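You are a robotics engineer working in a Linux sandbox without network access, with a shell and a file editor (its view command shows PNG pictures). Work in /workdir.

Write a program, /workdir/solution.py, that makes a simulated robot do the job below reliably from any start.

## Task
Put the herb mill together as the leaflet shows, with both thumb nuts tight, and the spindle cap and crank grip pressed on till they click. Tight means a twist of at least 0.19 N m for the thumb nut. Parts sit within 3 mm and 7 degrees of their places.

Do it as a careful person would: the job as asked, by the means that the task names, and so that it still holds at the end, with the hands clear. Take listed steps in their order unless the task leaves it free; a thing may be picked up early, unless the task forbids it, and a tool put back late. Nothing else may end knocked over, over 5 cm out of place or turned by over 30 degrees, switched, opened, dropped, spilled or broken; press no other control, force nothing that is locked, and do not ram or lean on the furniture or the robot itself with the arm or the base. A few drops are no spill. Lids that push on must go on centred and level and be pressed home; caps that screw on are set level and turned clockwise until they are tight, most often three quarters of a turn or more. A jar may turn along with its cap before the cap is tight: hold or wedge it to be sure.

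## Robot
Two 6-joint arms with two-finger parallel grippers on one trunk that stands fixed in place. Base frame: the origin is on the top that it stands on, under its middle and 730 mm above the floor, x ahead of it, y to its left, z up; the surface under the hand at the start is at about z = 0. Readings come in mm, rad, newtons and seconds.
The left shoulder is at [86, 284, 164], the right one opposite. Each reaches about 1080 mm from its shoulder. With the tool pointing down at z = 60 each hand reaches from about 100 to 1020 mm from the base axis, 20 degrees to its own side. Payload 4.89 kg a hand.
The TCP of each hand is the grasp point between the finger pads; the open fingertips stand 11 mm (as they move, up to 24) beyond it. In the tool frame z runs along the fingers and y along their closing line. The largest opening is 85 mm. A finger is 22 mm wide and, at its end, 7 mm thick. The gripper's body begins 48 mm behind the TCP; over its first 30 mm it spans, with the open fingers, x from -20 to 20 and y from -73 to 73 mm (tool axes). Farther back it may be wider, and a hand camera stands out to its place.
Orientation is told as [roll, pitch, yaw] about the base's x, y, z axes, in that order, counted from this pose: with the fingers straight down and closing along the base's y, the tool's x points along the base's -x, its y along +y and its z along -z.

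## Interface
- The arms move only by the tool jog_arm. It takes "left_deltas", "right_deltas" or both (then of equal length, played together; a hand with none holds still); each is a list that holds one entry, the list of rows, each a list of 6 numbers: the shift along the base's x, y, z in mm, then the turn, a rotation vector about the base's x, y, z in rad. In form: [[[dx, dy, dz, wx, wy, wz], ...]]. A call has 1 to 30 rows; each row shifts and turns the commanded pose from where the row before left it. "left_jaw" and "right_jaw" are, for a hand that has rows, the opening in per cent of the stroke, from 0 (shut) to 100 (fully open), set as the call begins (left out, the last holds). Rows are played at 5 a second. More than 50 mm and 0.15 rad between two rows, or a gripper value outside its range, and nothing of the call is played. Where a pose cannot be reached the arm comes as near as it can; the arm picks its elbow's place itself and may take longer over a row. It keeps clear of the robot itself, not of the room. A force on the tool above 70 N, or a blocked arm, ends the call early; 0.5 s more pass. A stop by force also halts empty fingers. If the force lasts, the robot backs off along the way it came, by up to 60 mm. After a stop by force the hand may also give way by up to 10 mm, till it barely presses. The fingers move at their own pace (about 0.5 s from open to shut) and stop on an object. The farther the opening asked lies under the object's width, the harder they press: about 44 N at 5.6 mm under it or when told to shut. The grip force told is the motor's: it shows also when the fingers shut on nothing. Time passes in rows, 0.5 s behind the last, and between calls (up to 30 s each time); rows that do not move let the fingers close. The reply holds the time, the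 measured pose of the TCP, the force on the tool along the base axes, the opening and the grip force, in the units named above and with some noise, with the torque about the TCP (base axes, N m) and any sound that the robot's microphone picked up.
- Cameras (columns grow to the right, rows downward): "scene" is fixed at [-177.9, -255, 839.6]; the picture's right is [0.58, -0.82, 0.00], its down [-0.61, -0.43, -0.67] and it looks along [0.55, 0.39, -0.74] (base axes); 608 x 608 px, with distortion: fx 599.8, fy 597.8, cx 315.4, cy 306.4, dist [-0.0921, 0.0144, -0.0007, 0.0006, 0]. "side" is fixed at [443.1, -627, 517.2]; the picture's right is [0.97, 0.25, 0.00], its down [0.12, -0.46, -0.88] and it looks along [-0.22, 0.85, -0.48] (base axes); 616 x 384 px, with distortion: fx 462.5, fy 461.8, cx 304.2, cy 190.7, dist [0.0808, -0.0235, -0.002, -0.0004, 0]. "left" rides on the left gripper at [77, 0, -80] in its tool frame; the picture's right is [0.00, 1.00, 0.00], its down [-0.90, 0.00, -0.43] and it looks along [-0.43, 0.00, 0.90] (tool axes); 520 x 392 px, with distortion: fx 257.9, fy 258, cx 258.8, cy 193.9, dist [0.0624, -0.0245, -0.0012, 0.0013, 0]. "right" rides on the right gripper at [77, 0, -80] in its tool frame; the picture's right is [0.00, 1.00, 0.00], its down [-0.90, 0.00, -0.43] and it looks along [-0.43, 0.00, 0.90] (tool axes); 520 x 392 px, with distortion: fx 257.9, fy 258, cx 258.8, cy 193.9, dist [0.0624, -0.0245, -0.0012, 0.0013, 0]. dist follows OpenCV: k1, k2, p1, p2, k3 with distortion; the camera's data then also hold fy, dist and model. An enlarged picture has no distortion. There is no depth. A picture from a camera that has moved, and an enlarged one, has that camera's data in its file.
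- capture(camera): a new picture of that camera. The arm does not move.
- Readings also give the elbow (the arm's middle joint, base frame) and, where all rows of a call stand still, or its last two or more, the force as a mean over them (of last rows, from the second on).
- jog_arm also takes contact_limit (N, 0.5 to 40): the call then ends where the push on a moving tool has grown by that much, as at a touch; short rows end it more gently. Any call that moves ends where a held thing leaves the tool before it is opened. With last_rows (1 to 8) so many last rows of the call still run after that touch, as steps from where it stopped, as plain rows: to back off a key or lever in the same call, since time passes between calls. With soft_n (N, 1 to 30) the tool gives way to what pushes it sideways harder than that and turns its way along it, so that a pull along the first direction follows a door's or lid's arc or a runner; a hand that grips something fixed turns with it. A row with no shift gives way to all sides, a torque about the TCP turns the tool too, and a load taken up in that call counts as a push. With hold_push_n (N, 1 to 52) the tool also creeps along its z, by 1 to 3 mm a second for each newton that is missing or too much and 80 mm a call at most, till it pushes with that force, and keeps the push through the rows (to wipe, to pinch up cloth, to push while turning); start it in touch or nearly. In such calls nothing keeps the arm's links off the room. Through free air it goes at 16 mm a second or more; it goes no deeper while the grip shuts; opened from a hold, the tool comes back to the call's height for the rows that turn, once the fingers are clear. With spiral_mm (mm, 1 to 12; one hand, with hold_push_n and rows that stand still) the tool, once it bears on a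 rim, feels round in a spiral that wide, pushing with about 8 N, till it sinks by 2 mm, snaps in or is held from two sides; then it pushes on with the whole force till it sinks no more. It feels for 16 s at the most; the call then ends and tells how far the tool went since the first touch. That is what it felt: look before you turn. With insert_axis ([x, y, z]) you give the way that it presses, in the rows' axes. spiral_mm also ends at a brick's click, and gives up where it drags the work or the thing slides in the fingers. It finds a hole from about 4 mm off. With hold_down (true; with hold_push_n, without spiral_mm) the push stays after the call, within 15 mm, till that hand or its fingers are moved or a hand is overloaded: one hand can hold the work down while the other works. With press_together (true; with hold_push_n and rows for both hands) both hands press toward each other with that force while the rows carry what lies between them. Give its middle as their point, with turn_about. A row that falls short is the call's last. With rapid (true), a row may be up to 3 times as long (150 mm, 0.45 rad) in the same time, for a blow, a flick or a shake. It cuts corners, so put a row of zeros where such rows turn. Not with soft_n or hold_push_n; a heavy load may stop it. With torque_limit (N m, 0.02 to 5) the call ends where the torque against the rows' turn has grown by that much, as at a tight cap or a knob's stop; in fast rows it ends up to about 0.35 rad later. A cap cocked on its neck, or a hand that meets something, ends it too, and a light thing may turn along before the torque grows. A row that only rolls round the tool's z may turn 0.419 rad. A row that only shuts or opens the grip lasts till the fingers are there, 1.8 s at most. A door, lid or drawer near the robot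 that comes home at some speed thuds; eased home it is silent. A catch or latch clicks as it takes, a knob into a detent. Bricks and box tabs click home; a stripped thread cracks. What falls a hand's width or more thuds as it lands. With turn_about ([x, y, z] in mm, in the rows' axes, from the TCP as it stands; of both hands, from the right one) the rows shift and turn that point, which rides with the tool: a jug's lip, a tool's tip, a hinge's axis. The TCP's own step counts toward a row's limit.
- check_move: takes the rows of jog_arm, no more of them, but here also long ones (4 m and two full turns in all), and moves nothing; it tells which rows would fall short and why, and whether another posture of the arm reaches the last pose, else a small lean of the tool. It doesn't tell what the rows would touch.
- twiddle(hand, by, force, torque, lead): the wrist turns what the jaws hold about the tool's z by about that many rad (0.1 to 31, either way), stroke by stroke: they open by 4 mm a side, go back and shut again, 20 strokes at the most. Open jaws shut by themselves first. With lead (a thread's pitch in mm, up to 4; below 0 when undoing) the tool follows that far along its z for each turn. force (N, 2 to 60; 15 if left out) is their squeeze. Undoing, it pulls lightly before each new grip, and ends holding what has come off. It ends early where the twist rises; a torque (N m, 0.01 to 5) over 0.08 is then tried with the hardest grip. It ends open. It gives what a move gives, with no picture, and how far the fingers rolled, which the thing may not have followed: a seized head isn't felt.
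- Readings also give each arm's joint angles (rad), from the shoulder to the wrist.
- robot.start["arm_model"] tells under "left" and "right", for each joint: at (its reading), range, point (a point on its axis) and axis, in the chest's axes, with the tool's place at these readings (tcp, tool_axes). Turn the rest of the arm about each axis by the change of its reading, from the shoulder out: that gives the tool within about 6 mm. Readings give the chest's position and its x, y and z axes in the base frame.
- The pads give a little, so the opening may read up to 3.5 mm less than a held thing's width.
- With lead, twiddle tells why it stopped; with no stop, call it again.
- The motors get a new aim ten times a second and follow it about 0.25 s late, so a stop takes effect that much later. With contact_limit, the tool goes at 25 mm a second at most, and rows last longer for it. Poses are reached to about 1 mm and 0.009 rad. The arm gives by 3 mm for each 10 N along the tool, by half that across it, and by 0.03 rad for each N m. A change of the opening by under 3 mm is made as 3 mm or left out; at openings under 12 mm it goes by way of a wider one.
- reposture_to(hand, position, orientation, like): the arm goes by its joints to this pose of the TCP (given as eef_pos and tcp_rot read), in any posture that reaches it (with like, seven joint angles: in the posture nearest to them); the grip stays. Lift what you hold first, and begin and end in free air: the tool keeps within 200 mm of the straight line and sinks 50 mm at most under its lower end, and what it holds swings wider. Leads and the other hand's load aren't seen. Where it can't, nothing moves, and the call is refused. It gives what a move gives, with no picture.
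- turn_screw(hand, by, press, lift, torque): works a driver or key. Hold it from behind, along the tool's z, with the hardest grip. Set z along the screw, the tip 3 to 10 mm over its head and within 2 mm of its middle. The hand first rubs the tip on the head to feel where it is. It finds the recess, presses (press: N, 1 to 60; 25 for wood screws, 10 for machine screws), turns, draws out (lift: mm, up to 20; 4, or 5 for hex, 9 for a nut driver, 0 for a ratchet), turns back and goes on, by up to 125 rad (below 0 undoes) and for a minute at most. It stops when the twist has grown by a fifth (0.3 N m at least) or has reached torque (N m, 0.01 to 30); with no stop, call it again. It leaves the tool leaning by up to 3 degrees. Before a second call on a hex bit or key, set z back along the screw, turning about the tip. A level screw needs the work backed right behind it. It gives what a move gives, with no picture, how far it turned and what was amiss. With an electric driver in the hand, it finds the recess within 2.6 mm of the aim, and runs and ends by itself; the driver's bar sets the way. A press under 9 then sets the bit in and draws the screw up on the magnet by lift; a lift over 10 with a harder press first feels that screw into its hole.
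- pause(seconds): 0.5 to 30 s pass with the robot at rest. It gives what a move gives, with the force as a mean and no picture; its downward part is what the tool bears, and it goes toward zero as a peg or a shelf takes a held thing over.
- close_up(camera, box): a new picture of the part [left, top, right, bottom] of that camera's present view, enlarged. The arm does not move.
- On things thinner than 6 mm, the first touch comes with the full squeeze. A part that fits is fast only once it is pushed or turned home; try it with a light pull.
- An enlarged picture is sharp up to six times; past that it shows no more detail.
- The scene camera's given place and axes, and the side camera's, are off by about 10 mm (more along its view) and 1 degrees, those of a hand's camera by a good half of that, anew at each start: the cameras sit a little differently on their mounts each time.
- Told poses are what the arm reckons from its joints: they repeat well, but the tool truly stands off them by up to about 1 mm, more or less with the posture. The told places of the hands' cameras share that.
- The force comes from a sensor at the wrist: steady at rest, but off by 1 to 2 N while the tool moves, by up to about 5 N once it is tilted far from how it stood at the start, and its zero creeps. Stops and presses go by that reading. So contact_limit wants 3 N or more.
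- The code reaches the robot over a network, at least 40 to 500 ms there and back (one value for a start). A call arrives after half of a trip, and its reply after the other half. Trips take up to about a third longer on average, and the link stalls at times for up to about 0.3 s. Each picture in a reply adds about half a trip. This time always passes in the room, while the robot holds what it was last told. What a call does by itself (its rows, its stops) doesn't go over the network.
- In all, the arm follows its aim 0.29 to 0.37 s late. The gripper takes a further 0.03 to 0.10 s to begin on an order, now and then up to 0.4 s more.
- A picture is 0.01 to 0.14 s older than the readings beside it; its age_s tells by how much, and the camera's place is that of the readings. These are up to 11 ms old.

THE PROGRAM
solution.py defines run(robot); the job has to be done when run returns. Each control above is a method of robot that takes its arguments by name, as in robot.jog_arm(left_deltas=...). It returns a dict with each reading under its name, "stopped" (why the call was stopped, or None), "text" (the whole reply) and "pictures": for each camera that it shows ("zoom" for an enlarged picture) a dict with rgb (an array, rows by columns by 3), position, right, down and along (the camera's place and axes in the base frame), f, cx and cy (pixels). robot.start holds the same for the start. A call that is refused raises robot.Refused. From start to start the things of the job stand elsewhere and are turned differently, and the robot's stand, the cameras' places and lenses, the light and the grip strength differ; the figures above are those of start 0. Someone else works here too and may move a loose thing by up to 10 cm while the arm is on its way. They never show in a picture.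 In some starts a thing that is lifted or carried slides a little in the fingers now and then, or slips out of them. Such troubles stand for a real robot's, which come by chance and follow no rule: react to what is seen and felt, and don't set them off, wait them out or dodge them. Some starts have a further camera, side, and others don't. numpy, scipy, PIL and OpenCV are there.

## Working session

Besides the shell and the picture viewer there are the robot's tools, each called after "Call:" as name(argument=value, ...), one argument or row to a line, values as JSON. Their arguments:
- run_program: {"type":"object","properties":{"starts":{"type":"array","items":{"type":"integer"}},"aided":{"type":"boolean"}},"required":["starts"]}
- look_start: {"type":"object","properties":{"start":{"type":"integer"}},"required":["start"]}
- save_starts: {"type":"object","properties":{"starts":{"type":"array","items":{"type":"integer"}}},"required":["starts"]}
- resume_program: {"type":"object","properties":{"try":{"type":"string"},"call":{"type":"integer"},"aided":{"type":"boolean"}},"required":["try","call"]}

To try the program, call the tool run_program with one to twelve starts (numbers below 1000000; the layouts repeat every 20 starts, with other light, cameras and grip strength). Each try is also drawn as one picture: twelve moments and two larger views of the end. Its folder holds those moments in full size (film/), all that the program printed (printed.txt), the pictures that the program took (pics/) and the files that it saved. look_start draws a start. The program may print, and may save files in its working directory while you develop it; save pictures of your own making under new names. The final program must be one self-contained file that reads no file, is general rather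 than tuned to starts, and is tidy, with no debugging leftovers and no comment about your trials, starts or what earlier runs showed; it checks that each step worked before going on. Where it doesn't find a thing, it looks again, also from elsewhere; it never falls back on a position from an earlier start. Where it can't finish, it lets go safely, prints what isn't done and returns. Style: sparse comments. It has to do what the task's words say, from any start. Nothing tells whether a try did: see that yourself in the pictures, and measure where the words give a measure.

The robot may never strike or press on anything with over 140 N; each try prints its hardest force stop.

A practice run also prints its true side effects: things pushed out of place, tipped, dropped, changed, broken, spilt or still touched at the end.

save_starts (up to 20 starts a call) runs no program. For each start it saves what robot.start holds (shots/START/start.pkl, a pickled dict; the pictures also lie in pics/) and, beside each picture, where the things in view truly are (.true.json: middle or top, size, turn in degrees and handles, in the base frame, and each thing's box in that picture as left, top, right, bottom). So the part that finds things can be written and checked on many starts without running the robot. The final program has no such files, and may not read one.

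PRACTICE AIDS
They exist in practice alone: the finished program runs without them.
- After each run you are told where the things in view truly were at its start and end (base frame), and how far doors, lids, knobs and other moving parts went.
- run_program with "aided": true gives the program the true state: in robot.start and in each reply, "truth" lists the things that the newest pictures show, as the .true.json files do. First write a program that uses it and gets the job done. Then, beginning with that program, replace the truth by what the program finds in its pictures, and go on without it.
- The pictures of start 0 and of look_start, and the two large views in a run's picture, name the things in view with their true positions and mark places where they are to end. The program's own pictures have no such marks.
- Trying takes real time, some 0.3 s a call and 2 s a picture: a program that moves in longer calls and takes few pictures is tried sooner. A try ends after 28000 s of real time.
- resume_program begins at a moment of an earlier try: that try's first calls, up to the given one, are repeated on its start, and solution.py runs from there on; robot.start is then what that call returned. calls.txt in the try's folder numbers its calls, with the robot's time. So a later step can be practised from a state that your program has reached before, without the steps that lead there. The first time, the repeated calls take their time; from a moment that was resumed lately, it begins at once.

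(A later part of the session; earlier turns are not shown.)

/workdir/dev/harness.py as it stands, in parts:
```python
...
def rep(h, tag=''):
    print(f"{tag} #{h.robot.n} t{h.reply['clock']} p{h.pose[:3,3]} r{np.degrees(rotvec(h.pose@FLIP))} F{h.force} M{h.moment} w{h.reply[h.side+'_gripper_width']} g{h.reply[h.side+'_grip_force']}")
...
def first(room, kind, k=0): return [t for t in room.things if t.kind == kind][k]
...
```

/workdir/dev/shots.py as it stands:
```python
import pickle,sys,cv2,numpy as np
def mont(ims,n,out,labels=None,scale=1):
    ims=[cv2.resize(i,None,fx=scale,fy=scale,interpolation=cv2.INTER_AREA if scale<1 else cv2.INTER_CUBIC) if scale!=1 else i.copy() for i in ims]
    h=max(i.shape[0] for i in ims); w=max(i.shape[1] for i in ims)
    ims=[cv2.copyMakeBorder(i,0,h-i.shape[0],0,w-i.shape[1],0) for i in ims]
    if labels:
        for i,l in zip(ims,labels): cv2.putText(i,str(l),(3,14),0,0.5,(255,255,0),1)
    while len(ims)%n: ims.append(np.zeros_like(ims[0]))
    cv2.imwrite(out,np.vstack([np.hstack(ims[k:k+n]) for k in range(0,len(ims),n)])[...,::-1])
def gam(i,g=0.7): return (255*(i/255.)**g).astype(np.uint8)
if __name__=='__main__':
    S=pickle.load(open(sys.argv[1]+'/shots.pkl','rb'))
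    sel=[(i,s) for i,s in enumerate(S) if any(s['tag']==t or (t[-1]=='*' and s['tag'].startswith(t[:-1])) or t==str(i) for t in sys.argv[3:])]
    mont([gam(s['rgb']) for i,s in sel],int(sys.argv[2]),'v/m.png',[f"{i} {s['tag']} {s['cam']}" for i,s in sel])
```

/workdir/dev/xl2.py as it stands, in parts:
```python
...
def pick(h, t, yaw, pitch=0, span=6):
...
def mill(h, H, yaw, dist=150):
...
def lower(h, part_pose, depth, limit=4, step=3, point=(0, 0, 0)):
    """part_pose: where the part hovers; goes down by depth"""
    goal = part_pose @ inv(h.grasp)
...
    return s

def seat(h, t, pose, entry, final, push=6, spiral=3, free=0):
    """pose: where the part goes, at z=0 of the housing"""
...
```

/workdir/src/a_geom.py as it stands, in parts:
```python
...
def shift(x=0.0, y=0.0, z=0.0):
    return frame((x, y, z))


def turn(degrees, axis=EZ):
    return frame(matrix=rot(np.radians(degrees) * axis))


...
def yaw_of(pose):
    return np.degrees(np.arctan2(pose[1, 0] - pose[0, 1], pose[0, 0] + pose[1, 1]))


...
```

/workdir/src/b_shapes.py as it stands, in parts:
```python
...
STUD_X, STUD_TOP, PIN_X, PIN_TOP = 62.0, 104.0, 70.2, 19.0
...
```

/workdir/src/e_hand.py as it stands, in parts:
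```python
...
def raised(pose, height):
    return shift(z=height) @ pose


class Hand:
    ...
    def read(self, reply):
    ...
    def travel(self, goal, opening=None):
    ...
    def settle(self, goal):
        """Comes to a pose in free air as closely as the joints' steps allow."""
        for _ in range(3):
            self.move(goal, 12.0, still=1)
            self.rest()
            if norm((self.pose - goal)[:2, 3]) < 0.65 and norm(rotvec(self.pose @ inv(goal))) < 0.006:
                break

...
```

```bash
cd /workdir && cat dev/mk.sh dev/harness.py dev/xl2.py dev/e6.py dev/e8.py
```

```text
#!/bin/bash
cd /workdir; cat src/*.py "$@" > solution.py; python3 -m py_compile solution.py
# ---- dev harness
import pickle, time, os, sys
np.set_printoptions(suppress=True, precision=2, linewidth=200)
KINDS = {'mill housing': 'housing', 'catch drawer': 'drawer', 'spindle stand': 'stand', 'spindle': 'spindle', 'burr spring': 'spring', 'cone burr': 'cone', 'ring burr': 'ring', 'hopper': 'hopper', 'thumb nut': 'nut', 'crank': 'crank', 'spindle cap': 'cap', 'crank grip': 'grip'}
OFFS = {'housing': (0, 12.5), 'drawer': (0, -27), 'crank': (-34, 0)}
KNOWN = ('clock', 'left_', 'right_', 'chest', 'left joints', 'right joints', 'hardest press', 'stops so far')
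class Proxy:
    def __init__(s, robot, n=0):
        s._r = robot; s.n = n; s.start = dict(robot.start); s.Refused = robot.Refused; s.truth = robot.start.get('truth'); s.shots = []; s.last = robot.start
    def __getattr__(s, name):
        f = getattr(s._r, name)
        def call(**k):
            s.n += 1; r = f(**k)
            if r.get('truth'): s.truth = r['truth']
            if 'clock' in r and 'left_eef_pos' in r: s.last = r
            x = ' | '.join(x for x in r['text'].split('\n') if x.strip() and not x.startswith(KNOWN))
            if x and name not in ('capture', 'close_up', 'check_move'): print(f'   [{s.n} {name}] ' + x.replace('the force on the tool changed by as much as was asked; the commanded pose now lies on the row\'s line, as far along as the tool got', 'TOUCH')[:420])
            return r
        return call
def truth_pose(o):
    k = KINDS[o['name']]
    return flat(*o['centre'][:2], o.get('yaw', 0)) @ shift(*OFFS.get(k, (0, 0)), SPINDLE_IN_STAND if k == 'spindle' else 0)
def room_from_truth(T):
    room = Room()
    for o in T:
        if o['name'] in KINDS: room.things.append(Thing(KINDS[o['name']], truth_pose(o)))
        elif o['name'] == 'leaflet' and o['centre'][1] > -400: room.leaflet = flat(*o['centre'][:2], o['yaw'] + 90) @ shift(-95.5)
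        elif 'packet' in o['name']: room.left_wall = o['centre'][1] + 822.
    room.far_wall = 700. if room.leaflet is None else room.leaflet[0, 3] + 205
    return room
def six(p): return np.r_[p[:3, 3], np.degrees(rotvec(p))]
def rep(h, tag=''):
    print(f"{tag} #{h.robot.n} t{h.reply['clock']} p{h.pose[:3,3]} r{np.degrees(rotvec(h.pose@FLIP))} F{h.force} M{h.moment} w{h.reply[h.side+'_gripper_width']} g{h.reply[h.side+'_grip_force']}")
def keep(h, view, tag, items=()):
    h.robot.shots.append(dict(tag=tag, cam=h.side, rgb=view.rgb, f=view.focal, cx=view.centre[0], cy=view.centre[1], pose=view.pose, tool=view.tool, opening=h.opening, items=[(t.kind, t.pose) for t in items], n=h.robot.n))
def flush(robot):
    pickle.dump(robot.shots, open('shots.pkl', 'wb'))
def checkpoint(robot, room, hands, name):
    st = dict(n=robot.n, walls=(room.left_wall, room.far_wall, room.leaflet), things=[(t.kind, t.pose, t.fitted) for t in room.things], start={k: robot.start[k] for k in ('arm_model', 'chest position')},
              hands={h.side: dict(mount=h.mount, bias=h.bias, aim=h.aim, grasp=h.grasp, load=room.things.index(h.load) if h.load else None, lens={k: v for k, v in h.lens.items() if k != 'rgb'}, reply={k: v for k, v in h.reply.items() if k not in ('pictures', 'truth')}) for h in hands})
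    pickle.dump(st, open(f'cp_{name}.pkl', 'wb')); print('CHECKPOINT', name, robot.n)
def restore(robot, path):
    st = pickle.load(open(path, 'rb')); robot = Proxy(robot, st['n']); room = Room()
    room.left_wall, room.far_wall, room.leaflet = st['walls']
    for k, p, f in st['things']:
        room.things.append(Thing(k, p)); room.things[-1].fitted = f
    hands = []
    for side, d in st['hands'].items():
        robot.start = {**d['reply'], **st['start'], 'pictures': {side: d['lens']}}
        h = Hand(robot, side, room); h.mount, h.bias, h.aim, h.grasp = d['mount'], d['bias'], d['aim'], d['grasp']
        h.rests = 0; h.load = None if d['load'] is None else room.things[d['load']]; hands.append(h)
    hands[0].other, hands[1].other = hands[1], hands[0]
    return robot, room, hands
def begin(robot):
    robot = Proxy(robot); room = room_from_truth(robot.truth)
    hands = [Hand(robot, s, room) for s in ('left', 'right')]
    hands[0].other, hands[1].other = hands[1], hands[0]
    return robot, room, hands
def first(room, kind, k=0): return [t for t in room.things if t.kind == kind][k]
def why(h, pose, opening=85, load=None, skip=()):
    poses = np.array([pose]); links, limits, _ = h.arm.solve(poses); hand = placed(poses, hand_balls(opening))
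    mv = np.concatenate([links[:, 4:], hand], 1)
    print('WHY', pose[:3, 3], 'limits', limits, 'self', gaps_between(hand, links[:, :30]), 'table', (hand[..., 2] - hand[..., 3]).min(), 'fixed', h.room.fixed_gaps(mv), 'trunk', gaps_between(mv, TRUNK), 'other', gaps_between(mv, h.other.balls()), 'links', h.room.thing_gaps(links[:, 4:], skip), 'things', h.room.thing_gaps(hand, skip))
SPEC = dict(drawer=((0, 13, 12), 55.4), spindle=((0, 0, 68), 8), spring=((0, 0, 2.5), 14.8), cone=((0, 0, 2), 31.3), ring=((0, 0, 16), 50), hopper=((0, 0, 25), 60), nut=((0, 0, 11), 24.7), crank=((0, 0, 2.5), 21.5), cap=((0, 0, 3), 20), grip=((0, 0, 12), 26))
ROUND = ('spring', 'cone', 'ring', 'nut', 'cap', 'grip')
def look_pose(h, point, yaw, dist=130, skip=()):
    for back in (77, 45, 20, 0):
        for d in (dist, dist + 30, dist + 70):
            p = tool_pose(np.add(point, (0, 0, d - 80)), yaw) @ shift(-back)
            if h.slack([p], h.opening if h.load else 85, (h.load, h.grasp) if h.load else None, margin=8)[0] > 0: return p
    raise Failed('no look pose')
def top(t): return max(b[2] + b[5] for b in t.shape.blocks) + t.pose[2, 3]
def relocate(h, t, yaw, span=6, tag='', dist=130):
    mid = around(t.shape, t.pose, 0).mean(0)
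    h.travel(look_pose(h, (*mid[:2], top(t)), yaw, dist), None if h.load else 85)
    v = h.look(around(t.shape, t.pose, span + 2), skip=(t,))
    y = 0 if t.kind in ROUND else 4
    p, q = locate(t.shape, [v], t.pose, [span, span, 0, 0, 0, y], [span, span, 0.5, 0, 0, y])
    print('  see', t.kind, six(inv(t.pose) @ p), 'q', round(q, 2), 'at', p[:3, 3], round(yaw_of(p), 1)); t.pose = p; keep(h, v, tag + t.kind, [t]); return q
def in_hand(h, tag=''):
    t = h.load
    v = h.look(around(t.shape, t.pose, 4), skip=(t,))
    y = 0 if t.kind in ROUND or t.kind == 'spindle' else 1
    g = v.tool @ h.grasp
    p, q = locate(t.shape, [v], g, [2, 2, 0, 0, 0, y], [2, 2, 0.5, 1, 1, y], pivot=SPEC[t.kind][0])
    print('  in hand', t.kind, six(inv(g) @ p), 'q', round(q, 2)); t.pose = p; keep(h, v, 'held ' + t.kind, [t])
    return inv(v.tool) @ p
def pick(h, t, yaw, pitch=0, span=6):
    point, w = SPEC[t.kind]
    if t.kind in ROUND: t.pose = flat(*t.pose[:2, 3], yaw, t.pose[2, 3]); rel = 0
    else: rel = yaw - yaw_of(t.pose); rel = 90 * round(rel / 90)
    if t.kind == 'spindle':
        s = first(h.room, 'stand'); relocate(h, s, yaw, dist=200); t.pose = s.pose @ shift(z=SPINDLE_IN_STAND)
    elif relocate(h, t, yaw, span) < .35:
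        h.travel(raised(h.aim, 100)); h.robot.capture(camera=h.side)
        t.pose = min((truth_pose(o) for o in h.robot.truth if KINDS.get(o['name']) == t.kind), key=lambda p: norm(p[:2, 3] - t.pose[:2, 3]))
        print('MOVED', t.kind, t.pose[:3, 3]); return pick(h, t, yaw, pitch)
    goal = t.pose @ tool_pose(point, rel, pitch) @ shift(z=-fingertip(w))
    o = min(w + 16, 85)
    h.travel(raised(goal, top(t) - apply(t.pose, point)[2] + 14), o)
    if h.move(goal, 8, contact_limit=10): raise Failed('touch')
    h.settle(goal); rep(h, '  at grasp')
    h.play([h.aim] * 2, 0); rep(h, '  shut')
    h.load, h.grasp = t, inv(h.pose) @ t.pose
    h.grasp[1, 3] -= apply(h.grasp, point)[1]
    p0 = t.pose
    h.move(raised(h.aim, 45 if t.kind != 'spindle' else 60), 15, still=1); rep(h, '  lifted')
    if h.opening < w - 4:
        h.load = None; t.pose = p0; print('DROPPED'); return pick(h, t, yaw, pitch, 12)
    return in_hand(h)
def release(h, extra=10, up=50):
    t = h.load; w = SPEC[t.kind][1]
    h.load = None; h.play([h.aim] * 2, w + extra); rep(h, '  open')
    h.move(raised(h.aim, up), 20)

def tell(h, *kinds):
    h.robot.capture(camera='side')
    for o in h.robot.truth:
        if KINDS.get(o['name']) in kinds: print('   TRUTH', {k: v for k, v in o.items() if k != 'box'})
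def side_shot(h, R, point, rad, tag):
    R.read(h.reply); v = R.look(np.add(point, rad * np.r_[np.eye(3), -np.eye(3)])); keep(R, v, tag)
def mill(h, H, yaw, dist=150):
    h.travel(look_pose(h, apply(H.pose, (0, 0, 66)), yaw, dist))
    v = h.look(around(H.shape, H.pose, 0), skip=(H,))
    p, q = locate(H.shape, [v], H.pose, [4, 4, 0, 0, 0, 2], [4, 4, 1, 0.2, 0.2, 2], pivot=(0, 0, 66))
    print('  see housing', six(inv(H.pose) @ p), 'q', round(q, 2), 'at', p[:3, 3], round(yaw_of(p), 2))
    d = p @ inv(H.pose)
    for t in h.room.things:
        if t.fitted: t.pose = d @ t.pose
    H.pose = p; keep(h, v, 'housing', [H])
def lower(h, part_pose, depth, limit=4, step=3, point=(0, 0, 0)):
    """part_pose: where the part hovers; goes down by depth"""
    goal = part_pose @ inv(h.grasp)
    h.travel(raised(goal, 20)); h.settle(goal); rep(h, '  hover'); print('  miss', apply(h.load.pose, point) - apply(part_pose, point))
    s = h.move(raised(goal, -depth), step, contact_limit=limit); rep(h, '  lowered'); print('  part at', h.load.pose[:3, 3])
    return s

def seat(h, t, pose, entry, final, push=6, spiral=3, free=0):
    """pose: where the part goes, at z=0 of the housing"""
    lower(h, pose @ shift(z=entry + 3), entry + 3 - final + 1, 4)
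    z = lambda: (inv(pose) @ t.pose)[2, 3]
    for k in range(3):
        if z() < final + 1.2 + free: break
        z0 = z()
        h.play([h.aim] * 2, hold_push_n=push, spiral_mm=spiral); rep(h, '  spiral'); print('  part at', (inv(pose) @ t.pose)[:3, 3])
        if z() > z0 - 1: break
        if z() > final + 1: h.move(raised(h.aim, final - 1 - z()), 3, contact_limit=4); rep(h, '  on'); print('  part at', (inv(pose) @ t.pose)[:3, 3])
    return z()
def shot(h, H, tag, z=100, rad=70):
    v = h.look(apply(H.pose, np.add((0, 0, z), rad * np.r_[np.eye(3), -np.eye(3)]))); keep(h, v, tag, [t for t in h.room.things if t.fitted] + [H])
def run(robot):
    robot, room, (L, R) = begin(robot)
    try:
        print(L.calibrate(), R.calibrate())
        H = first(room, 'housing')
        R.travel(tool_pose((380, -420, 380), 0))
        D = first(room, 'drawer')
        yh = yaw_of(H.pose) + 90
        pick(L, D, wrap(yaw_of(D.pose) + 90))
        mill(L, H, yh, 220)
        g = H.pose @ shift(0, FRONT_Y - 79 - 8, FLOOR_Z + 2.0) @ inv(L.grasp)
        L.travel(raised(g, 25)); L.settle(g); rep(L, 'before opening')
        L.move(shift(*H.pose[:3, 1] * 46) @ L.aim, 4, contact_limit=5); rep(L, 'slid in')
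        L.move(raised(L.aim, -4), 1, contact_limit=3); rep(L, 'down')
        release(L, 10, 45)
        y = (inv(H.pose) @ D.pose)[1, 3]; print('drawer y', y)
        g = H.pose @ tool_pose((0, y - 26 - 11 - 6, 8 + 12 + 24), 90)
        L.travel(raised(g, 30), 0); L.move(g, 10, contact_limit=5); rep(L, 'behind knob')
        L.move(H.pose @ tool_pose((0, FRONT_Y - 37 + 3, 44), 90), 4, contact_limit=5); rep(L, 'pushed'); print((inv(H.pose) @ L.pose)[:3, 3])
        L.move(H.pose @ tool_pose((0, FRONT_Y - 50, 44), 90)); D.pose = H.pose @ shift(0, FRONT_Y, 10); D.fitted = True
        L.move(raised(L.aim, 60), opening=85)
        checkpoint(robot, room, (L, R), 'drawer')
        S = first(room, 'spindle')
        pick(L, S, yaw_of(S.pose) + 90)
        mill(L, H, yh, 250)
        z = seat(L, S, H.pose, BUSH_TOP, 48)
        if z > 55: return
        release(L, 12, 60); S.fitted = True; S.pose = H.pose @ shift(z=48)
        tell(L, 'spindle')
        checkpoint(robot, room, (L, R), 'spindle')
        for w in (15, 31, 50):
            g = tool_pose(apply(S.pose, (0, 0, SPINDLE_LENGTH + 30)), 0)
            L.move(g, opening=w + 3); L.move(raised(g, -60), 20); L.move(raised(g, -105), 3, contact_limit=4); rep(L, f'palm {w}')
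            print('palm at', apply(inv(L.pose) @ S.pose, (0, 0, SPINDLE_LENGTH))); L.move(g, 20)
        checkpoint(robot, room, (L, R), 'palm')
        for kind, yaw in (('spring', -70), ('cone', 0), ('ring', 0)):
            t = first(room, kind); pick(L, t, yaw)
            L.travel(look_pose(L, apply(S.pose, (0, 0, 109)), 0, 150)); L.play([L.aim])
            v = L.look(apply(S.pose, np.add((0, 0, 109), 12 * np.r_[np.eye(3), -np.eye(3)])), skip=(S,))
            p, q = locate(S.shape, [v], S.pose, [0, 0, 0, 2, 2, 8], [0.3, 0.3, 0.3, 2, 2, 8]); print('  spindle', six(inv(S.pose) @ p), q); S.pose = p; keep(L, v, 'spindle top', [S])
            pose = flat(*apply(S.pose, (0, 0, 109))[:2], 0, H.pose[2, 3])
            seat(L, t, pose, 157, 60 if kind == 'ring' else 85, free=5)
            checkpoint(robot, room, (L, R), kind + '_low')
            release(L, 12, 0); L.move(raised(L.aim, 110), 20); t.fitted = True; t.pose = H.pose @ shift(z=66)
            tell(L, kind, 'spindle'); shot(L, H, 'after ' + kind)
            checkpoint(robot, room, (L, R), kind)
    except Failed as e: print('FAILED', e)
    finally: flush(robot)
def run(robot):
    robot, room, (L, R) = restore(robot, '/workdir/runs/008_start36/cp_ring.pkl')
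    try:
        H = first(room, 'housing'); S = first(room, 'spindle'); yh = yaw_of(H.pose) + 90
        for k, z in (('spring', 66), ('cone', 78), ('ring', 60)): first(room, k).pose = H.pose @ shift(z=z)
        for t in room.things:
            if not t.fitted and t is not H: t.pose[2, 3] = 1.0
        P = first(room, 'hopper'); pick(L, P, -18)
        mill(L, H, yaw_of(H.pose), 200)
        seat(L, P, H.pose, 157 - 30, 90)
        checkpoint(robot, room, (L, R), 'hopper_low')
        release(L, 12, 0); L.move(raised(L.aim, 110), 20); P.fitted = True; P.pose = H.pose @ shift(z=90)
        tell(L, 'hopper'); shot(L, H, 'after hopper')
        checkpoint(robot, room, (L, R), 'hopper')
        N = first(room, 'nut', 1); pick(L, N, 0)
        stud = H.pose @ shift(STUD_X)
        L.travel(look_pose(L, apply(stud, (0, 0, 104)), yaw_of(H.pose) + 180, 170))
        v = L.look(apply(stud, np.add((0, 0, 104), 12 * np.r_[np.eye(3), -np.eye(3)]))); keep(L, v, 'stud', [H, P])
        lower(L, stud @ turn(180) @ shift(z=STUD_TOP + 3), 16, 4); tell(L, 'nut')
        checkpoint(robot, room, (L, R), 'nut_low')
        for k in range(3):
            r = robot.twiddle(hand='left', by=31, force=15, torque=0.3, lead=1.0); L.read(r); rep(L, 'twiddled'); print(r['stopped']); tell(L, 'nut')
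            if 'twist' in r['text']: break
        L.load = None; L.aim = L.pose
        checkpoint(robot, room, (L, R), 'nut1')
    except Failed as e: print('FAILED', e)
    finally: flush(robot)
```

View /workdir/start0/pics/000_scene.png

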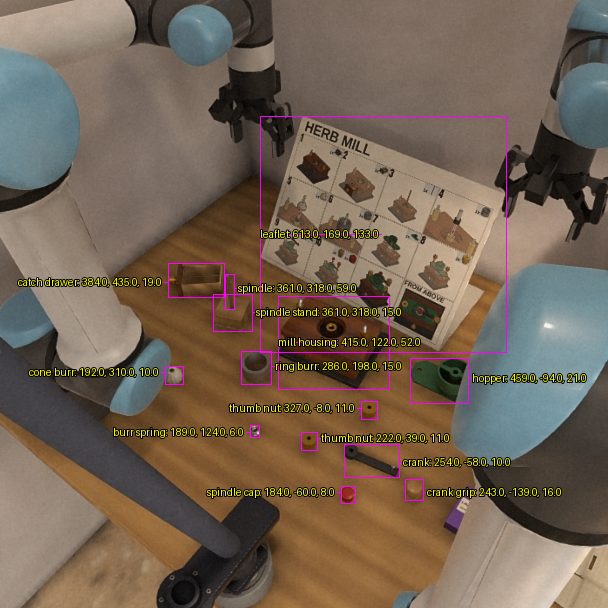

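```bash
cd /workdir && cat runs/010_start36/printed.txt | tail -30; cat dev/ov.py dev/lib.py dev/fake.py; ls runs/010_start36 v; cat /tmp/p.py
```

```text
  see hopper [ 0.42 -0.65  0.5   0.    0.   -0.61] q 0.83 at [379.2   10.25   1.5 ] -18.6
  at grasp #147 t264.6 p[379.2   9.8  45.4] r[ -0.15  -0.21 -18.74] F[ 0.6 -0.7  0.3] M[0.11 0.07 0.01] w75.9 g0.0
  shut #148 t266.7 p[379.1   9.8  45.5] r[ -0.15  -0.21 -18.74] F[ 0.5 -0.8  0.2] M[0.14 0.09 0.  ] w59.8 g34.7
  lifted #149 t268.3 p[378.8  10.   90.5] r[ -0.15  -0.21 -18.74] F[ 0.6 -0.7 -1.1] M[0.13 0.07 0.  ] w59.8 g35.5
  in hand hopper [ 0.14  0.01 -0.15 -0.02 -0.15  0.08] q 0.84
  see housing [-1.93 -0.19 -0.08  0.   -0.01 -0.11] q 0.78 at [398.29 162.65   1.31] -89.77
FAILED the left hand has no free way
"""python3 dev/ov.py RUN ncols scale tags... : pictures with the fitted outlines"""
from lib import *
def views(run): return pickle.load(open(run+'/shots.pkl','rb'))
def mkview(s,block=True): 
    v=View(s,s['pose'],[(s['tool'],fingers_shape(s['opening']))] if block else []); v.tool=s['tool']; return v
if __name__=='__main__':
    S=views(sys.argv[1]); sc=float(sys.argv[3])
    sel=[(i,s) for i,s in enumerate(S) if any(s['tag']==t or (t[-1]=='*' and s['tag'].startswith(t[:-1])) or t==str(i) for t in sys.argv[4:])]
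    mont([overlay(mkview(s),[(SHAPES[k],p) for k,p in s['items'] if k in SHAPES]) for i,s in sel],int(sys.argv[2]),'v/m.png',[f"{i} {s['tag']} #{s['n']}" for i,s in sel],sc)
import glob,pickle,sys,json,time
sys.path.insert(0,'/workdir/dev')
from shots import mont,gam
exec(''.join(open(f).read() for f in sorted(glob.glob('/workdir/src/*.py'))))
np.set_printoptions(suppress=True,precision=2,linewidth=200)
def overlay(view,items,scale=1):
    im=cv2.resize(gam(view.rgb),None,fx=scale,fy=scale,interpolation=cv2.INTER_CUBIC)
    for shape,pose in items:
        p,t=view.edges(shape,pose)
        if not len(p): continue
        for u,a in zip(view.trace(p,t,pose)[0],view.agreement(p,t,pose)):
            cv2.circle(im,tuple(np.round(((u+.5)*scale-.5)*16).astype(int)),12,(0,255,255) if a>.3 else (255,0,255),-1,cv2.LINE_AA,4)
    return im
"""kinematic stand-in for the robot, to check the logic before a real try"""
import pickle,json,glob,numpy as np,sys,importlib.util
from scipy.spatial.transform import Rotation as Rot
class Fake:
    class Refused(Exception): pass
    def __init__(s,n):
        s.start=pickle.load(open(f'/workdir/shots/{n}/start.pkl','rb'));T={}
        for f in glob.glob(f'/workdir/shots/{n}/pics/*.true.json'):
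            for o in json.load(open(f))['things']: T[(o['name'],tuple(o['centre']))]=o
        s.start['truth']=list(T.values()); s.r={k:v for k,v in s.start.items() if k not in('pictures','arm_model')}; s.r['text']='';s.rows=0
    def jog_arm(s,**k):
        r=s.r=dict(s.r)
        for h in('left','right'):
            if h+'_deltas' in k:
                rows=k[h+'_deltas'][0]; assert 1<=len(rows)<=30
                p=np.array(r[h+'_eef_pos'],float);R=Rot.from_euler('xyz',r[h+'_tcp_rot'])
                for w in np.array(rows):
                    assert np.linalg.norm(w[:3])<=50 and np.linalg.norm(w[3:])<=.15,w
                    p=p+w[:3];R=Rot.from_rotvec(w[3:])*R
                r[h+'_eef_pos']=list(p);r[h+'_tcp_rot']=list(R.as_euler('xyz'));r['clock']=round(r['clock']+len(rows)*.2+.7,1)
                if h+'_jaw' in k: r[h+'_gripper_width']=k[h+'_jaw']*.85 or s.held(h)
        return r
    def held(s,h):
        import inspect
        for f in inspect.stack():
            if f.function=='pick': return f.frame.f_locals['w']
        return 0
    def capture(s,camera): return dict(text='',stopped=None)
    def twiddle(s,**k): return s.r
    def pause(s,**k): return s.r
    def close_up(s,camera,box):
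        r=s.r;P=np.eye(4);P[:3,3]=r[camera+'_eef_pos'];P[:3,:3]=Rot.from_euler('xyz',r[camera+'_tcp_rot']).as_matrix()@np.diag([-1.,1,-1]);C=P@s.M
        z=520/(box[2]-box[0])
        return dict(text='',stopped=None,pictures=dict(zoom=dict(rgb=np.zeros((392,520,3),np.uint8),position=C[:3,3],right=C[:3,0],down=C[:3,1],along=C[:3,2],f=258*z,cx=(258.8-box[0])*z,cy=(193.9-box[1])*z)))
def load():
    spec=importlib.util.spec_from_file_location('sol','/workdir/solution.py');m=importlib.util.module_from_spec(spec);spec.loader.exec_module(m);Fake.M=m.MOUNT;return m
if __name__=='__main__':
    import os;os.chdir('/tmp');m=load();m.locate=lambda shape,views,guess,*a,**k:(guess,1.0)
    m.run(Fake(int(sys.argv[1])))
runs/010_start36:
calls.txt
film
film.png
pics
printed.txt
shots.pkl
solution.py

v:
a.png
m.png
m2.png
m3.png
sheet0.png
sheet12.png
sheet18.png
sheet6.png
import sys;sys.path.insert(0,'/workdir/dev')
from fake import *
m=load();m.locate=lambda shape,views,guess,*a,**k:(guess,1.0)
o=m.Hand.travel
def tr(s,g,op=None):
    try:o(s,g,op)
    except m.Failed: m.why(s,s.aim);m.why(s,g,op or s.opening);raise
m.Hand.travel=tr
import os;os.chdir('/tmp');m.run(Fake(int(sys.argv[1])))
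```

```bash
cd /workdir && python3 - <<'E'
s=open('dev/xl2.py').read()
s=s.replace("def lower(h, part_pose, depth, limit=4, step=3, point=(0, 0, 0)):","def lower(h, part_pose, depth, limit=4, step=3, point=(0, 0, 0), over=20):")
s=s.replace("h.travel(raised(goal, 20)); h.settle(goal); rep(h, '  hover')","h.travel(raised(goal, over)); h.settle(goal); rep(h, '  hover')")
s=s.replace("def seat(h, t, pose, entry, final, push=6, spiral=3, free=0):","def seat(h, t, pose, entry, final, push=6, spiral=3, free=0, over=20):")
s=s.replace("entry + 3 - final + 1, 4)","entry + 3 - final + 1, 4, over=over)")
open('dev/xl2.py','w').write(s)
s=open('dev/e8.py').read()
s=s.replace("        mill(L, H, yaw_of(H.pose), 200)\n        seat(L, P, H.pose, 157 - 30, 90)","        seat(L, P, H.pose, 157 - 36, 90, over=50)")
s=s.replace("P = first(room, 'hopper'); pick(L, P, -18)","mill(L, H, yaw_of(H.pose) + 90, 200); P = first(room, 'hopper'); pick(L, P, -18)")
s=s.replace("lower(L, stud @ turn(180) @ shift(z=STUD_TOP + 3), 16, 4)","lower(L, stud @ turn(180) @ shift(z=STUD_TOP + 3), 16, 4, over=60)")
open('dev/e8.py','w').write(s)
E
dev/mk.sh dev/harness.py dev/xl2.py dev/e8.py; python3 dev/ov.py runs/010_start36 2 1.3 'housing' 'held hopper'
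```

```text
(no output)
```

View /workdir/v/m.png

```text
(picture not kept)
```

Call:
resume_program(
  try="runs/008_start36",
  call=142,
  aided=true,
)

```text
start 36: the program ran to its end; ended at 478 s after 51 calls; force stops 0; side effects: none; picture: runs/011_start36/film.png
truly, at the start (base frame, mm): mill housing middle [385.0, 161.0, 52.0], turned -90.0 degrees; catch drawer middle [236.0, 187.0, 19.0], turned -138.0 degrees; spindle middle [410.0, 290.0, 59.0], turned -77.0 degrees; burr spring middle [178.0, 45.0, 6.0], turned -15.0 degrees; cone burr middle [376.0, 381.0, 10.0], turned -162.0 degrees; ring burr middle [304.0, 379.0, 15.0], turned -53.0 degrees; hopper middle [379.0, 11.0, 21.0], turned -18.0 degrees; crank middle [100.0, 61.0, 10.0], turned 118.0 degrees; thumb nut middle [153.0, -22.0, 11.0], turned -44.0 degrees; thumb nut middle [209.0, -25.0, 11.0], turned 112.0 degrees; spindle cap middle [168.0, -133.0, 8.0], turned 12.0 degrees; crank grip middle [395.0, -117.0, 16.0], turned 121.0 degrees; leaflet middle [625.0, 50.0, 133.0], turned -89.0 degrees; spindle stand middle [410.0, 290.0, 15.0], turned -77.0 degrees; cornflower tea packet middle [460.0, -222.0, 10.0], turned -90.0 degrees; marigold tea packet middle [360.0, -222.0, 10.0], turned -90.0 degrees
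truly, at the end (base frame, mm): mill housing middle [385.0, 161.0, 52.0], turned -90.0 degrees; catch drawer middle [379.0, 160.0, 29.0], turned -90.0 degrees; spindle middle [397.0, 161.0, 103.0], turned -92.0 degrees; cone burr middle [397.0, 161.0, 88.0], turned -159.0 degrees; ring burr middle [397.0, 161.0, 75.0], turned -57.0 degrees; hopper middle [396.0, 162.0, 111.0], turned -90.0 degrees; crank middle [100.0, 61.0, 10.0], turned 118.0 degrees; thumb nut middle [153.0, -22.0, 11.0], turned -44.0 degrees; thumb nut middle [397.0, 99.0, 105.0], turned 164.0 degrees; spindle cap middle [168.0, -133.0, 8.0], turned 12.0 degrees; crank grip middle [395.0, -117.0, 16.0], turned 121.0 degrees; spindle stand middle [410.0, 289.0, 15.0], turned -77.0 degrees; leaflet middle [625.0, 50.0, 133.0], turned -89.0 degrees; marigold tea packet middle [360.0, -222.0, 10.0], turned -90.0 degrees; cornflower tea packet middle [460.0, -222.0, 10.0], turned -90.0 degrees; lavender tea packet middle [260.0, -222.0, 10.0], turned -90.0 degrees
truly, parts that move: cream mailer left back ear turns from 90 (shut) to 0 (open) degrees: 0 at the start, 0 to 0 on the way, 0 at the end; cream mailer left outer wall turns from 90 (shut) to 0 (open) degrees: -0 at the start, -0 to -0 on the way, -0 at the end; cream mailer back wall turns from 90 (shut) to 0 (open) degrees: -0 at the start, -0 to -0 on the way, -0 at the end; cream mailer left inner wall turns from 90 (shut) to 0 (open) degrees: 0 at the start, 0 to 0 on the way, 0 at the end; cream mailer left wall top turns from 90 (shut) to 0 (open) degrees: 0 at the start, 0 to 0 on the way, 0 at the end
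-0.17] F[ 0.  -0.7  0.1] M[ 0.1  -0.01  0.01] w40.9 g0.0
  shut #179 t314.3 p[210.9 -21.6  35.6] r[ 0.11 -0.11 -0.17] F[ 0.1 -0.2  0.3] M[0.04 0.   0.01] w24.5 g35.9
  lifted #180 t315.9 p[210.7 -21.4  80.7] r[ 0.11 -0.11 -0.17] F[ 0.2 -0.6 -0.7] M[0.09 0.   0.  ] w24.5 g35.8
  in hand nut [ 0.56  0.08 -0.24 -0.02 -0.23 -0.  ] q 0.6
  hover #185 t325.6 p[398.3  98.7 142.8] r[ 0.32  0.05 90.3 ] F[ 0.8  0.3 -0.5] M[-0.03  0.11  0.01] w24.5 g36.0
  miss [-0.48 -0.32 -0.01]
   [186 jog_arm] stopped in row 5 (left hand): TOUCH
  lowered #186 t327.2 p[398.4  99.3 135.6] r[ 0.32  0.05 90.3 ] F[0.2 0.  0.3] M[ 0.01 -0.02  0.02] w24.5 g35.5
  part at [398.28  99.07 100.98]
   TRUTH {'name': 'thumb nut', 'centre': [153.0, -22.0, 11.0], 'size': [25.0, 25.0, 22.0], 'yaw': -44.0, 'tilt': 0, 'foot_top_z': [0.0, 22.0]}
   TRUTH {'name': 'thumb nut', 'centre': [398.0, 99.0, 111.0], 'size': [25.0, 25.0, 22.0], 'yaw': -168.0, 'tilt': 0, 'foot_top_z': [100.0, 122.0]}
CHECKPOINT nut_low 187
   [188 twiddle] fingers rolled: 20.42 | strokes: 7
twiddled #188 t392.5 p[398.5  98.8 131.7] r[   1.26   -0.17 -179.27] F[0.4 0.  0.2] M[0.01 0.04 0.01] w37.1 g0.1
None
   TRUTH {'name': 'thumb nut', 'centre': [153.0, -22.0, 11.0], 'size': [25.0, 25.0, 22.0], 'yaw': -44.0, 'tilt': 0, 'foot_top_z': [0.0, 22.0]}
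   TRUTH {'name': 'thumb nut', 'centre': [398.0, 99.0, 108.0], 'size': [25.0, 25.0, 22.0], 'yaw': 106.0, 'tilt': 0, 'foot_top_z': [97.0, 119.0]}
   [190 twiddle] fingers rolled: 15.708 | strokes: 6
twiddled #190 t453.6 p[397.2  99.  129.9] r[   0.82   -1.42 -178.76] F[-0.7 -0.1 -0.7] M[ 0.01 -0.11  0.  ] w37.1 g0.0
None
   TRUTH {'name': 'thumb nut', 'centre': [153.0, -22.0, 11.0], 'size': [25.0, 25.0, 22.0], 'yaw': -44.0, 'tilt': 0, 'foot_top_z': [0.0, 22.0]}
   TRUTH {'name': 'thumb nut', 'centre': [397.0, 99.0, 105.0], 'size': [25.0, 25.0, 22.0], 'yaw': -74.0, 'tilt': 0, 'foot_top_z': [94.0, 116.0]}
   [192 twiddle] fingers rolled: 1.798 | strokes: 3 | stopped: the twist at the wrist rose to the torque asked for
twiddled #192 t477.7 p[397.1  98.7 129.4] r[ -0.51  -1.04 -64.51] F[ 0.8  0.7 -1.3] M[-0.09  0.09  0.  ] w36.4 g0.0
the twist at the wrist rose to the torque asked for
   TRUTH {'name': 'thumb nut', 'centre': [153.0, -22.0, 11.0], 'size': [25.0, 25.0, 22.0], 'yaw': -44.0, 'tilt': 0, 'foot_top_z': [0.0, 22.0]}
   TRUTH {'name': 'thumb nut', 'centre': [397.0, 99.0, 105.0], 'size': [25.0, 25.0, 22.0], 'yaw': 164.0, 'tilt': 0, 'foot_top_z': [94.0, 116.0]}
CHECKPOINT nut1 193
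```

```bash
cd /workdir; cat runs/011_start36/printed.txt | cut -c1-260 | head -60; tail -8 runs/011_start36/calls.txt | cut -c1-250; python3 dev/ov.py runs/011_start36 3 1.0 'housing' 'after hopper' 'nut' 'held nut' 'stud' hopper
```

```text
  see housing [-0.08  0.01 -0.19 -0.01  0.    0.01] q 0.84 at [398.5  160.79   1.19] -89.65
  see hopper [ 0.53 -0.74  0.41  0.    0.   -0.58] q 0.83 at [379.27  10.14   1.41] -18.6
  at grasp #149 t266.9 p[379.2  10.4  45.6] r[ -0.17   0.03 -18.62] F[ 0.3 -0.2 -0.3] M[0.03 0.02 0.02] w75.9 g0.1
  shut #150 t269.0 p[379.2  10.4  45.6] r[ -0.17   0.03 -18.62] F[ 0.5 -0.4 -0.5] M[0.06 0.04 0.01] w59.8 g35.9
  lifted #151 t270.6 p[379.6  10.1  90.5] r[ -0.17   0.03 -18.62] F[ 0.8 -0.1 -1.7] M[ 0.03  0.09 -0.01] w59.8 g35.6
  in hand hopper [ 0.05  0.03 -0.09 -0.   -0.11  0.1 ] q 0.84
  hover #156 t279.3 p[398.6 160.3 169.7] r[ -0.14   0.13 -89.9 ] F[ 0.5  0.1 -1. ] M[0.   0.05 0.02] w59.8 g35.7
  miss [ 0.29 -0.64  0.31]
  lowered #157 t282.5 p[398.1 160.5 135.7] r[ -0.09   0.09 -89.9 ] F[0.2 0.  0.5] M[0.01 0.02 0.  ] w59.8 g35.2
  part at [398.09 160.35  91.5 ]
CHECKPOINT hopper_low 157
  open #158 t283.9 p[398.  160.5 134.5] r[ -0.09   0.09 -89.9 ] F[ 0.4  0.2 -0.5] M[-0.03  0.03  0.01] w72.1 g0.1
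   TRUTH {'name': 'hopper', 'centre': [398.0, 160.0, 111.0], 'size': [148.0, 60.0, 42.0], 'yaw': -90.0, 'tilt': 0, 'foot_top_z': [90.0, 132.0]}
CHECKPOINT hopper 162
  see nut [ 0.8  -0.57 -0.11  0.    0.    0.  ] q 0.65 at [209.8  -25.57   0.89] 0.0
  at grasp #169 t300.1 p[209.2 -26.1  35.8] r[-0.11  0.11  0.17] F[0.5 0.3 0.3] M[-0.04  0.06  0.  ] w40.9 g0.1
  shut #170 t301.5 p[209.2 -26.1  35.7] r[-0.11  0.11  0.17] F[0.1 0.1 0.2] M[-0.02  0.03  0.01] w24.8 g36.4
   [171 jog_arm] stopped in row 4 (left hand): the held thing left the tool; the commanded pose is now the measured one
  lifted #171 t302.8 p[209.3 -25.7  80.5] r[-0.11  0.11  0.17] F[ 0.5  0.  -0.4] M[0.02 0.07 0.01] w0.0 g21.8
DROPPED
  see nut [0.84 4.39 0.09 0.   0.   0.  ] q 0.71 at [210.64 -21.18   0.98] 0.0
  at grasp #178 t312.9 p[210.9 -21.6  35.7] r[ 0.11 -0.17 -0.17] F[ 0.  -0.7  0.1] M[ 0.1  -0.01  0.01] w40.9 g0.0
  shut #179 t314.3 p[210.9 -21.6  35.6] r[ 0.11 -0.11 -0.17] F[ 0.1 -0.2  0.3] M[0.04 0.   0.01] w24.5 g35.9
  lifted #180 t315.9 p[210.7 -21.4  80.7] r[ 0.11 -0.11 -0.17] F[ 0.2 -0.6 -0.7] M[0.09 0.   0.  ] w24.5 g35.8
  in hand nut [ 0.56  0.08 -0.24 -0.02 -0.23 -0.  ] q 0.6
  hover #185 t325.6 p[398.3  98.7 142.8] r[ 0.32  0.05 90.3 ] F[ 0.8  0.3 -0.5] M[-0.03  0.11  0.01] w24.5 g36.0
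  miss [-0.48 -0.32 -0.01]
   [186 jog_arm] stopped in row 5 (left hand): TOUCH
  lowered #186 t327.2 p[398.4  99.3 135.6] r[ 0.32  0.05 90.3 ] F[0.2 0.  0.3] M[ 0.01 -0.02  0.02] w24.5 g35.5
  part at [398.28  99.07 100.98]
   TRUTH {'name': 'thumb nut', 'centre': [153.0, -22.0, 11.0], 'size': [25.0, 25.0, 22.0], 'yaw': -44.0, 'tilt': 0, 'foot_top_z': [0.0, 22.0]}
   TRUTH {'name': 'thumb nut', 'centre': [398.0, 99.0, 111.0], 'size': [25.0, 25.0, 22.0], 'yaw': -168.0, 'tilt': 0, 'foot_top_z': [100.0, 122.0]}
CHECKPOINT nut_low 187
   [188 twiddle] fingers rolled: 20.42 | strokes: 7
twiddled #188 t392.5 p[398.5  98.8 131.7] r[   1.26   -0.17 -179.27] F[0.4 0.  0.2] M[0.01 0.04 0.01] w37.1 g0.1
None
   TRUTH {'name': 'thumb nut', 'centre': [153.0, -22.0, 11.0], 'size': [25.0, 25.0, 22.0], 'yaw': -44.0, 'tilt': 0, 'foot_top_z': [0.0, 22.0]}
   TRUTH {'name': 'thumb nut', 'centre': [398.0, 99.0, 108.0], 'size': [25.0, 25.0, 22.0], 'yaw': 106.0, 'tilt': 0, 'foot_top_z': [97.0, 119.0]}
   [190 twiddle] fingers rolled: 15.708 | strokes: 6
twiddled #190 t453.6 p[397.2  99.  129.9] r[   0.82   -1.42 -178.76] F[-0.7 -0.1 -0.7] M[ 0.01 -0.11  0.  ] w37.1 g0.0
None
   TRUTH {'name': 'thumb nut', 'centre': [153.0, -22.0, 11.0], 'size': [25.0, 25.0, 22.0], 'yaw': -44.0, 'tilt': 0, 'foot_top_z': [0.0, 22.0]}
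   TRUTH {'name': 'thumb nut', 'centre': [397.0, 99.0, 105.0], 'size': [25.0, 25.0, 22.0], 'yaw': -74.0, 'tilt': 0, 'foot_top_z': [94.0, 116.0]}
   [192 twiddle] fingers rolled: 1.798 | strokes: 3 | stopped: the twist at the wrist rose to the torque asked for
twiddled #192 t477.7 p[397.1  98.7 129.4] r[ -0.51  -1.04 -64.51] F[ 0.8  0.7 -1.3] M[-0.09  0.09  0.  ] w36.4 g0.0
the twist at the wrist rose to the torque asked for
   TRUTH {'name': 'thumb nut', 'centre': [153.0, -22.0, 11.0], 'size': [25.0, 25.0, 22.0], 'yaw': -44.0, 'tilt': 0, 'foot_top_z': [0.0, 22.0]}
   TRUTH {'name': 'thumb nut', 'centre': [397.0, 99.0, 105.0], 'size': [25.0, 25.0, 22.0], 'yaw': 164.0, 'tilt': 0, 'foot_top_z': [94.0, 116.0]}
CHECKPOINT nut1 193
186 327.2 s jog_arm
187 327.3 s capture
188 392.5 s twiddle
189 392.6 s capture
190 453.6 s twiddle
191 453.7 s capture
192 477.7 s twiddle
193 477.9 s capture
```

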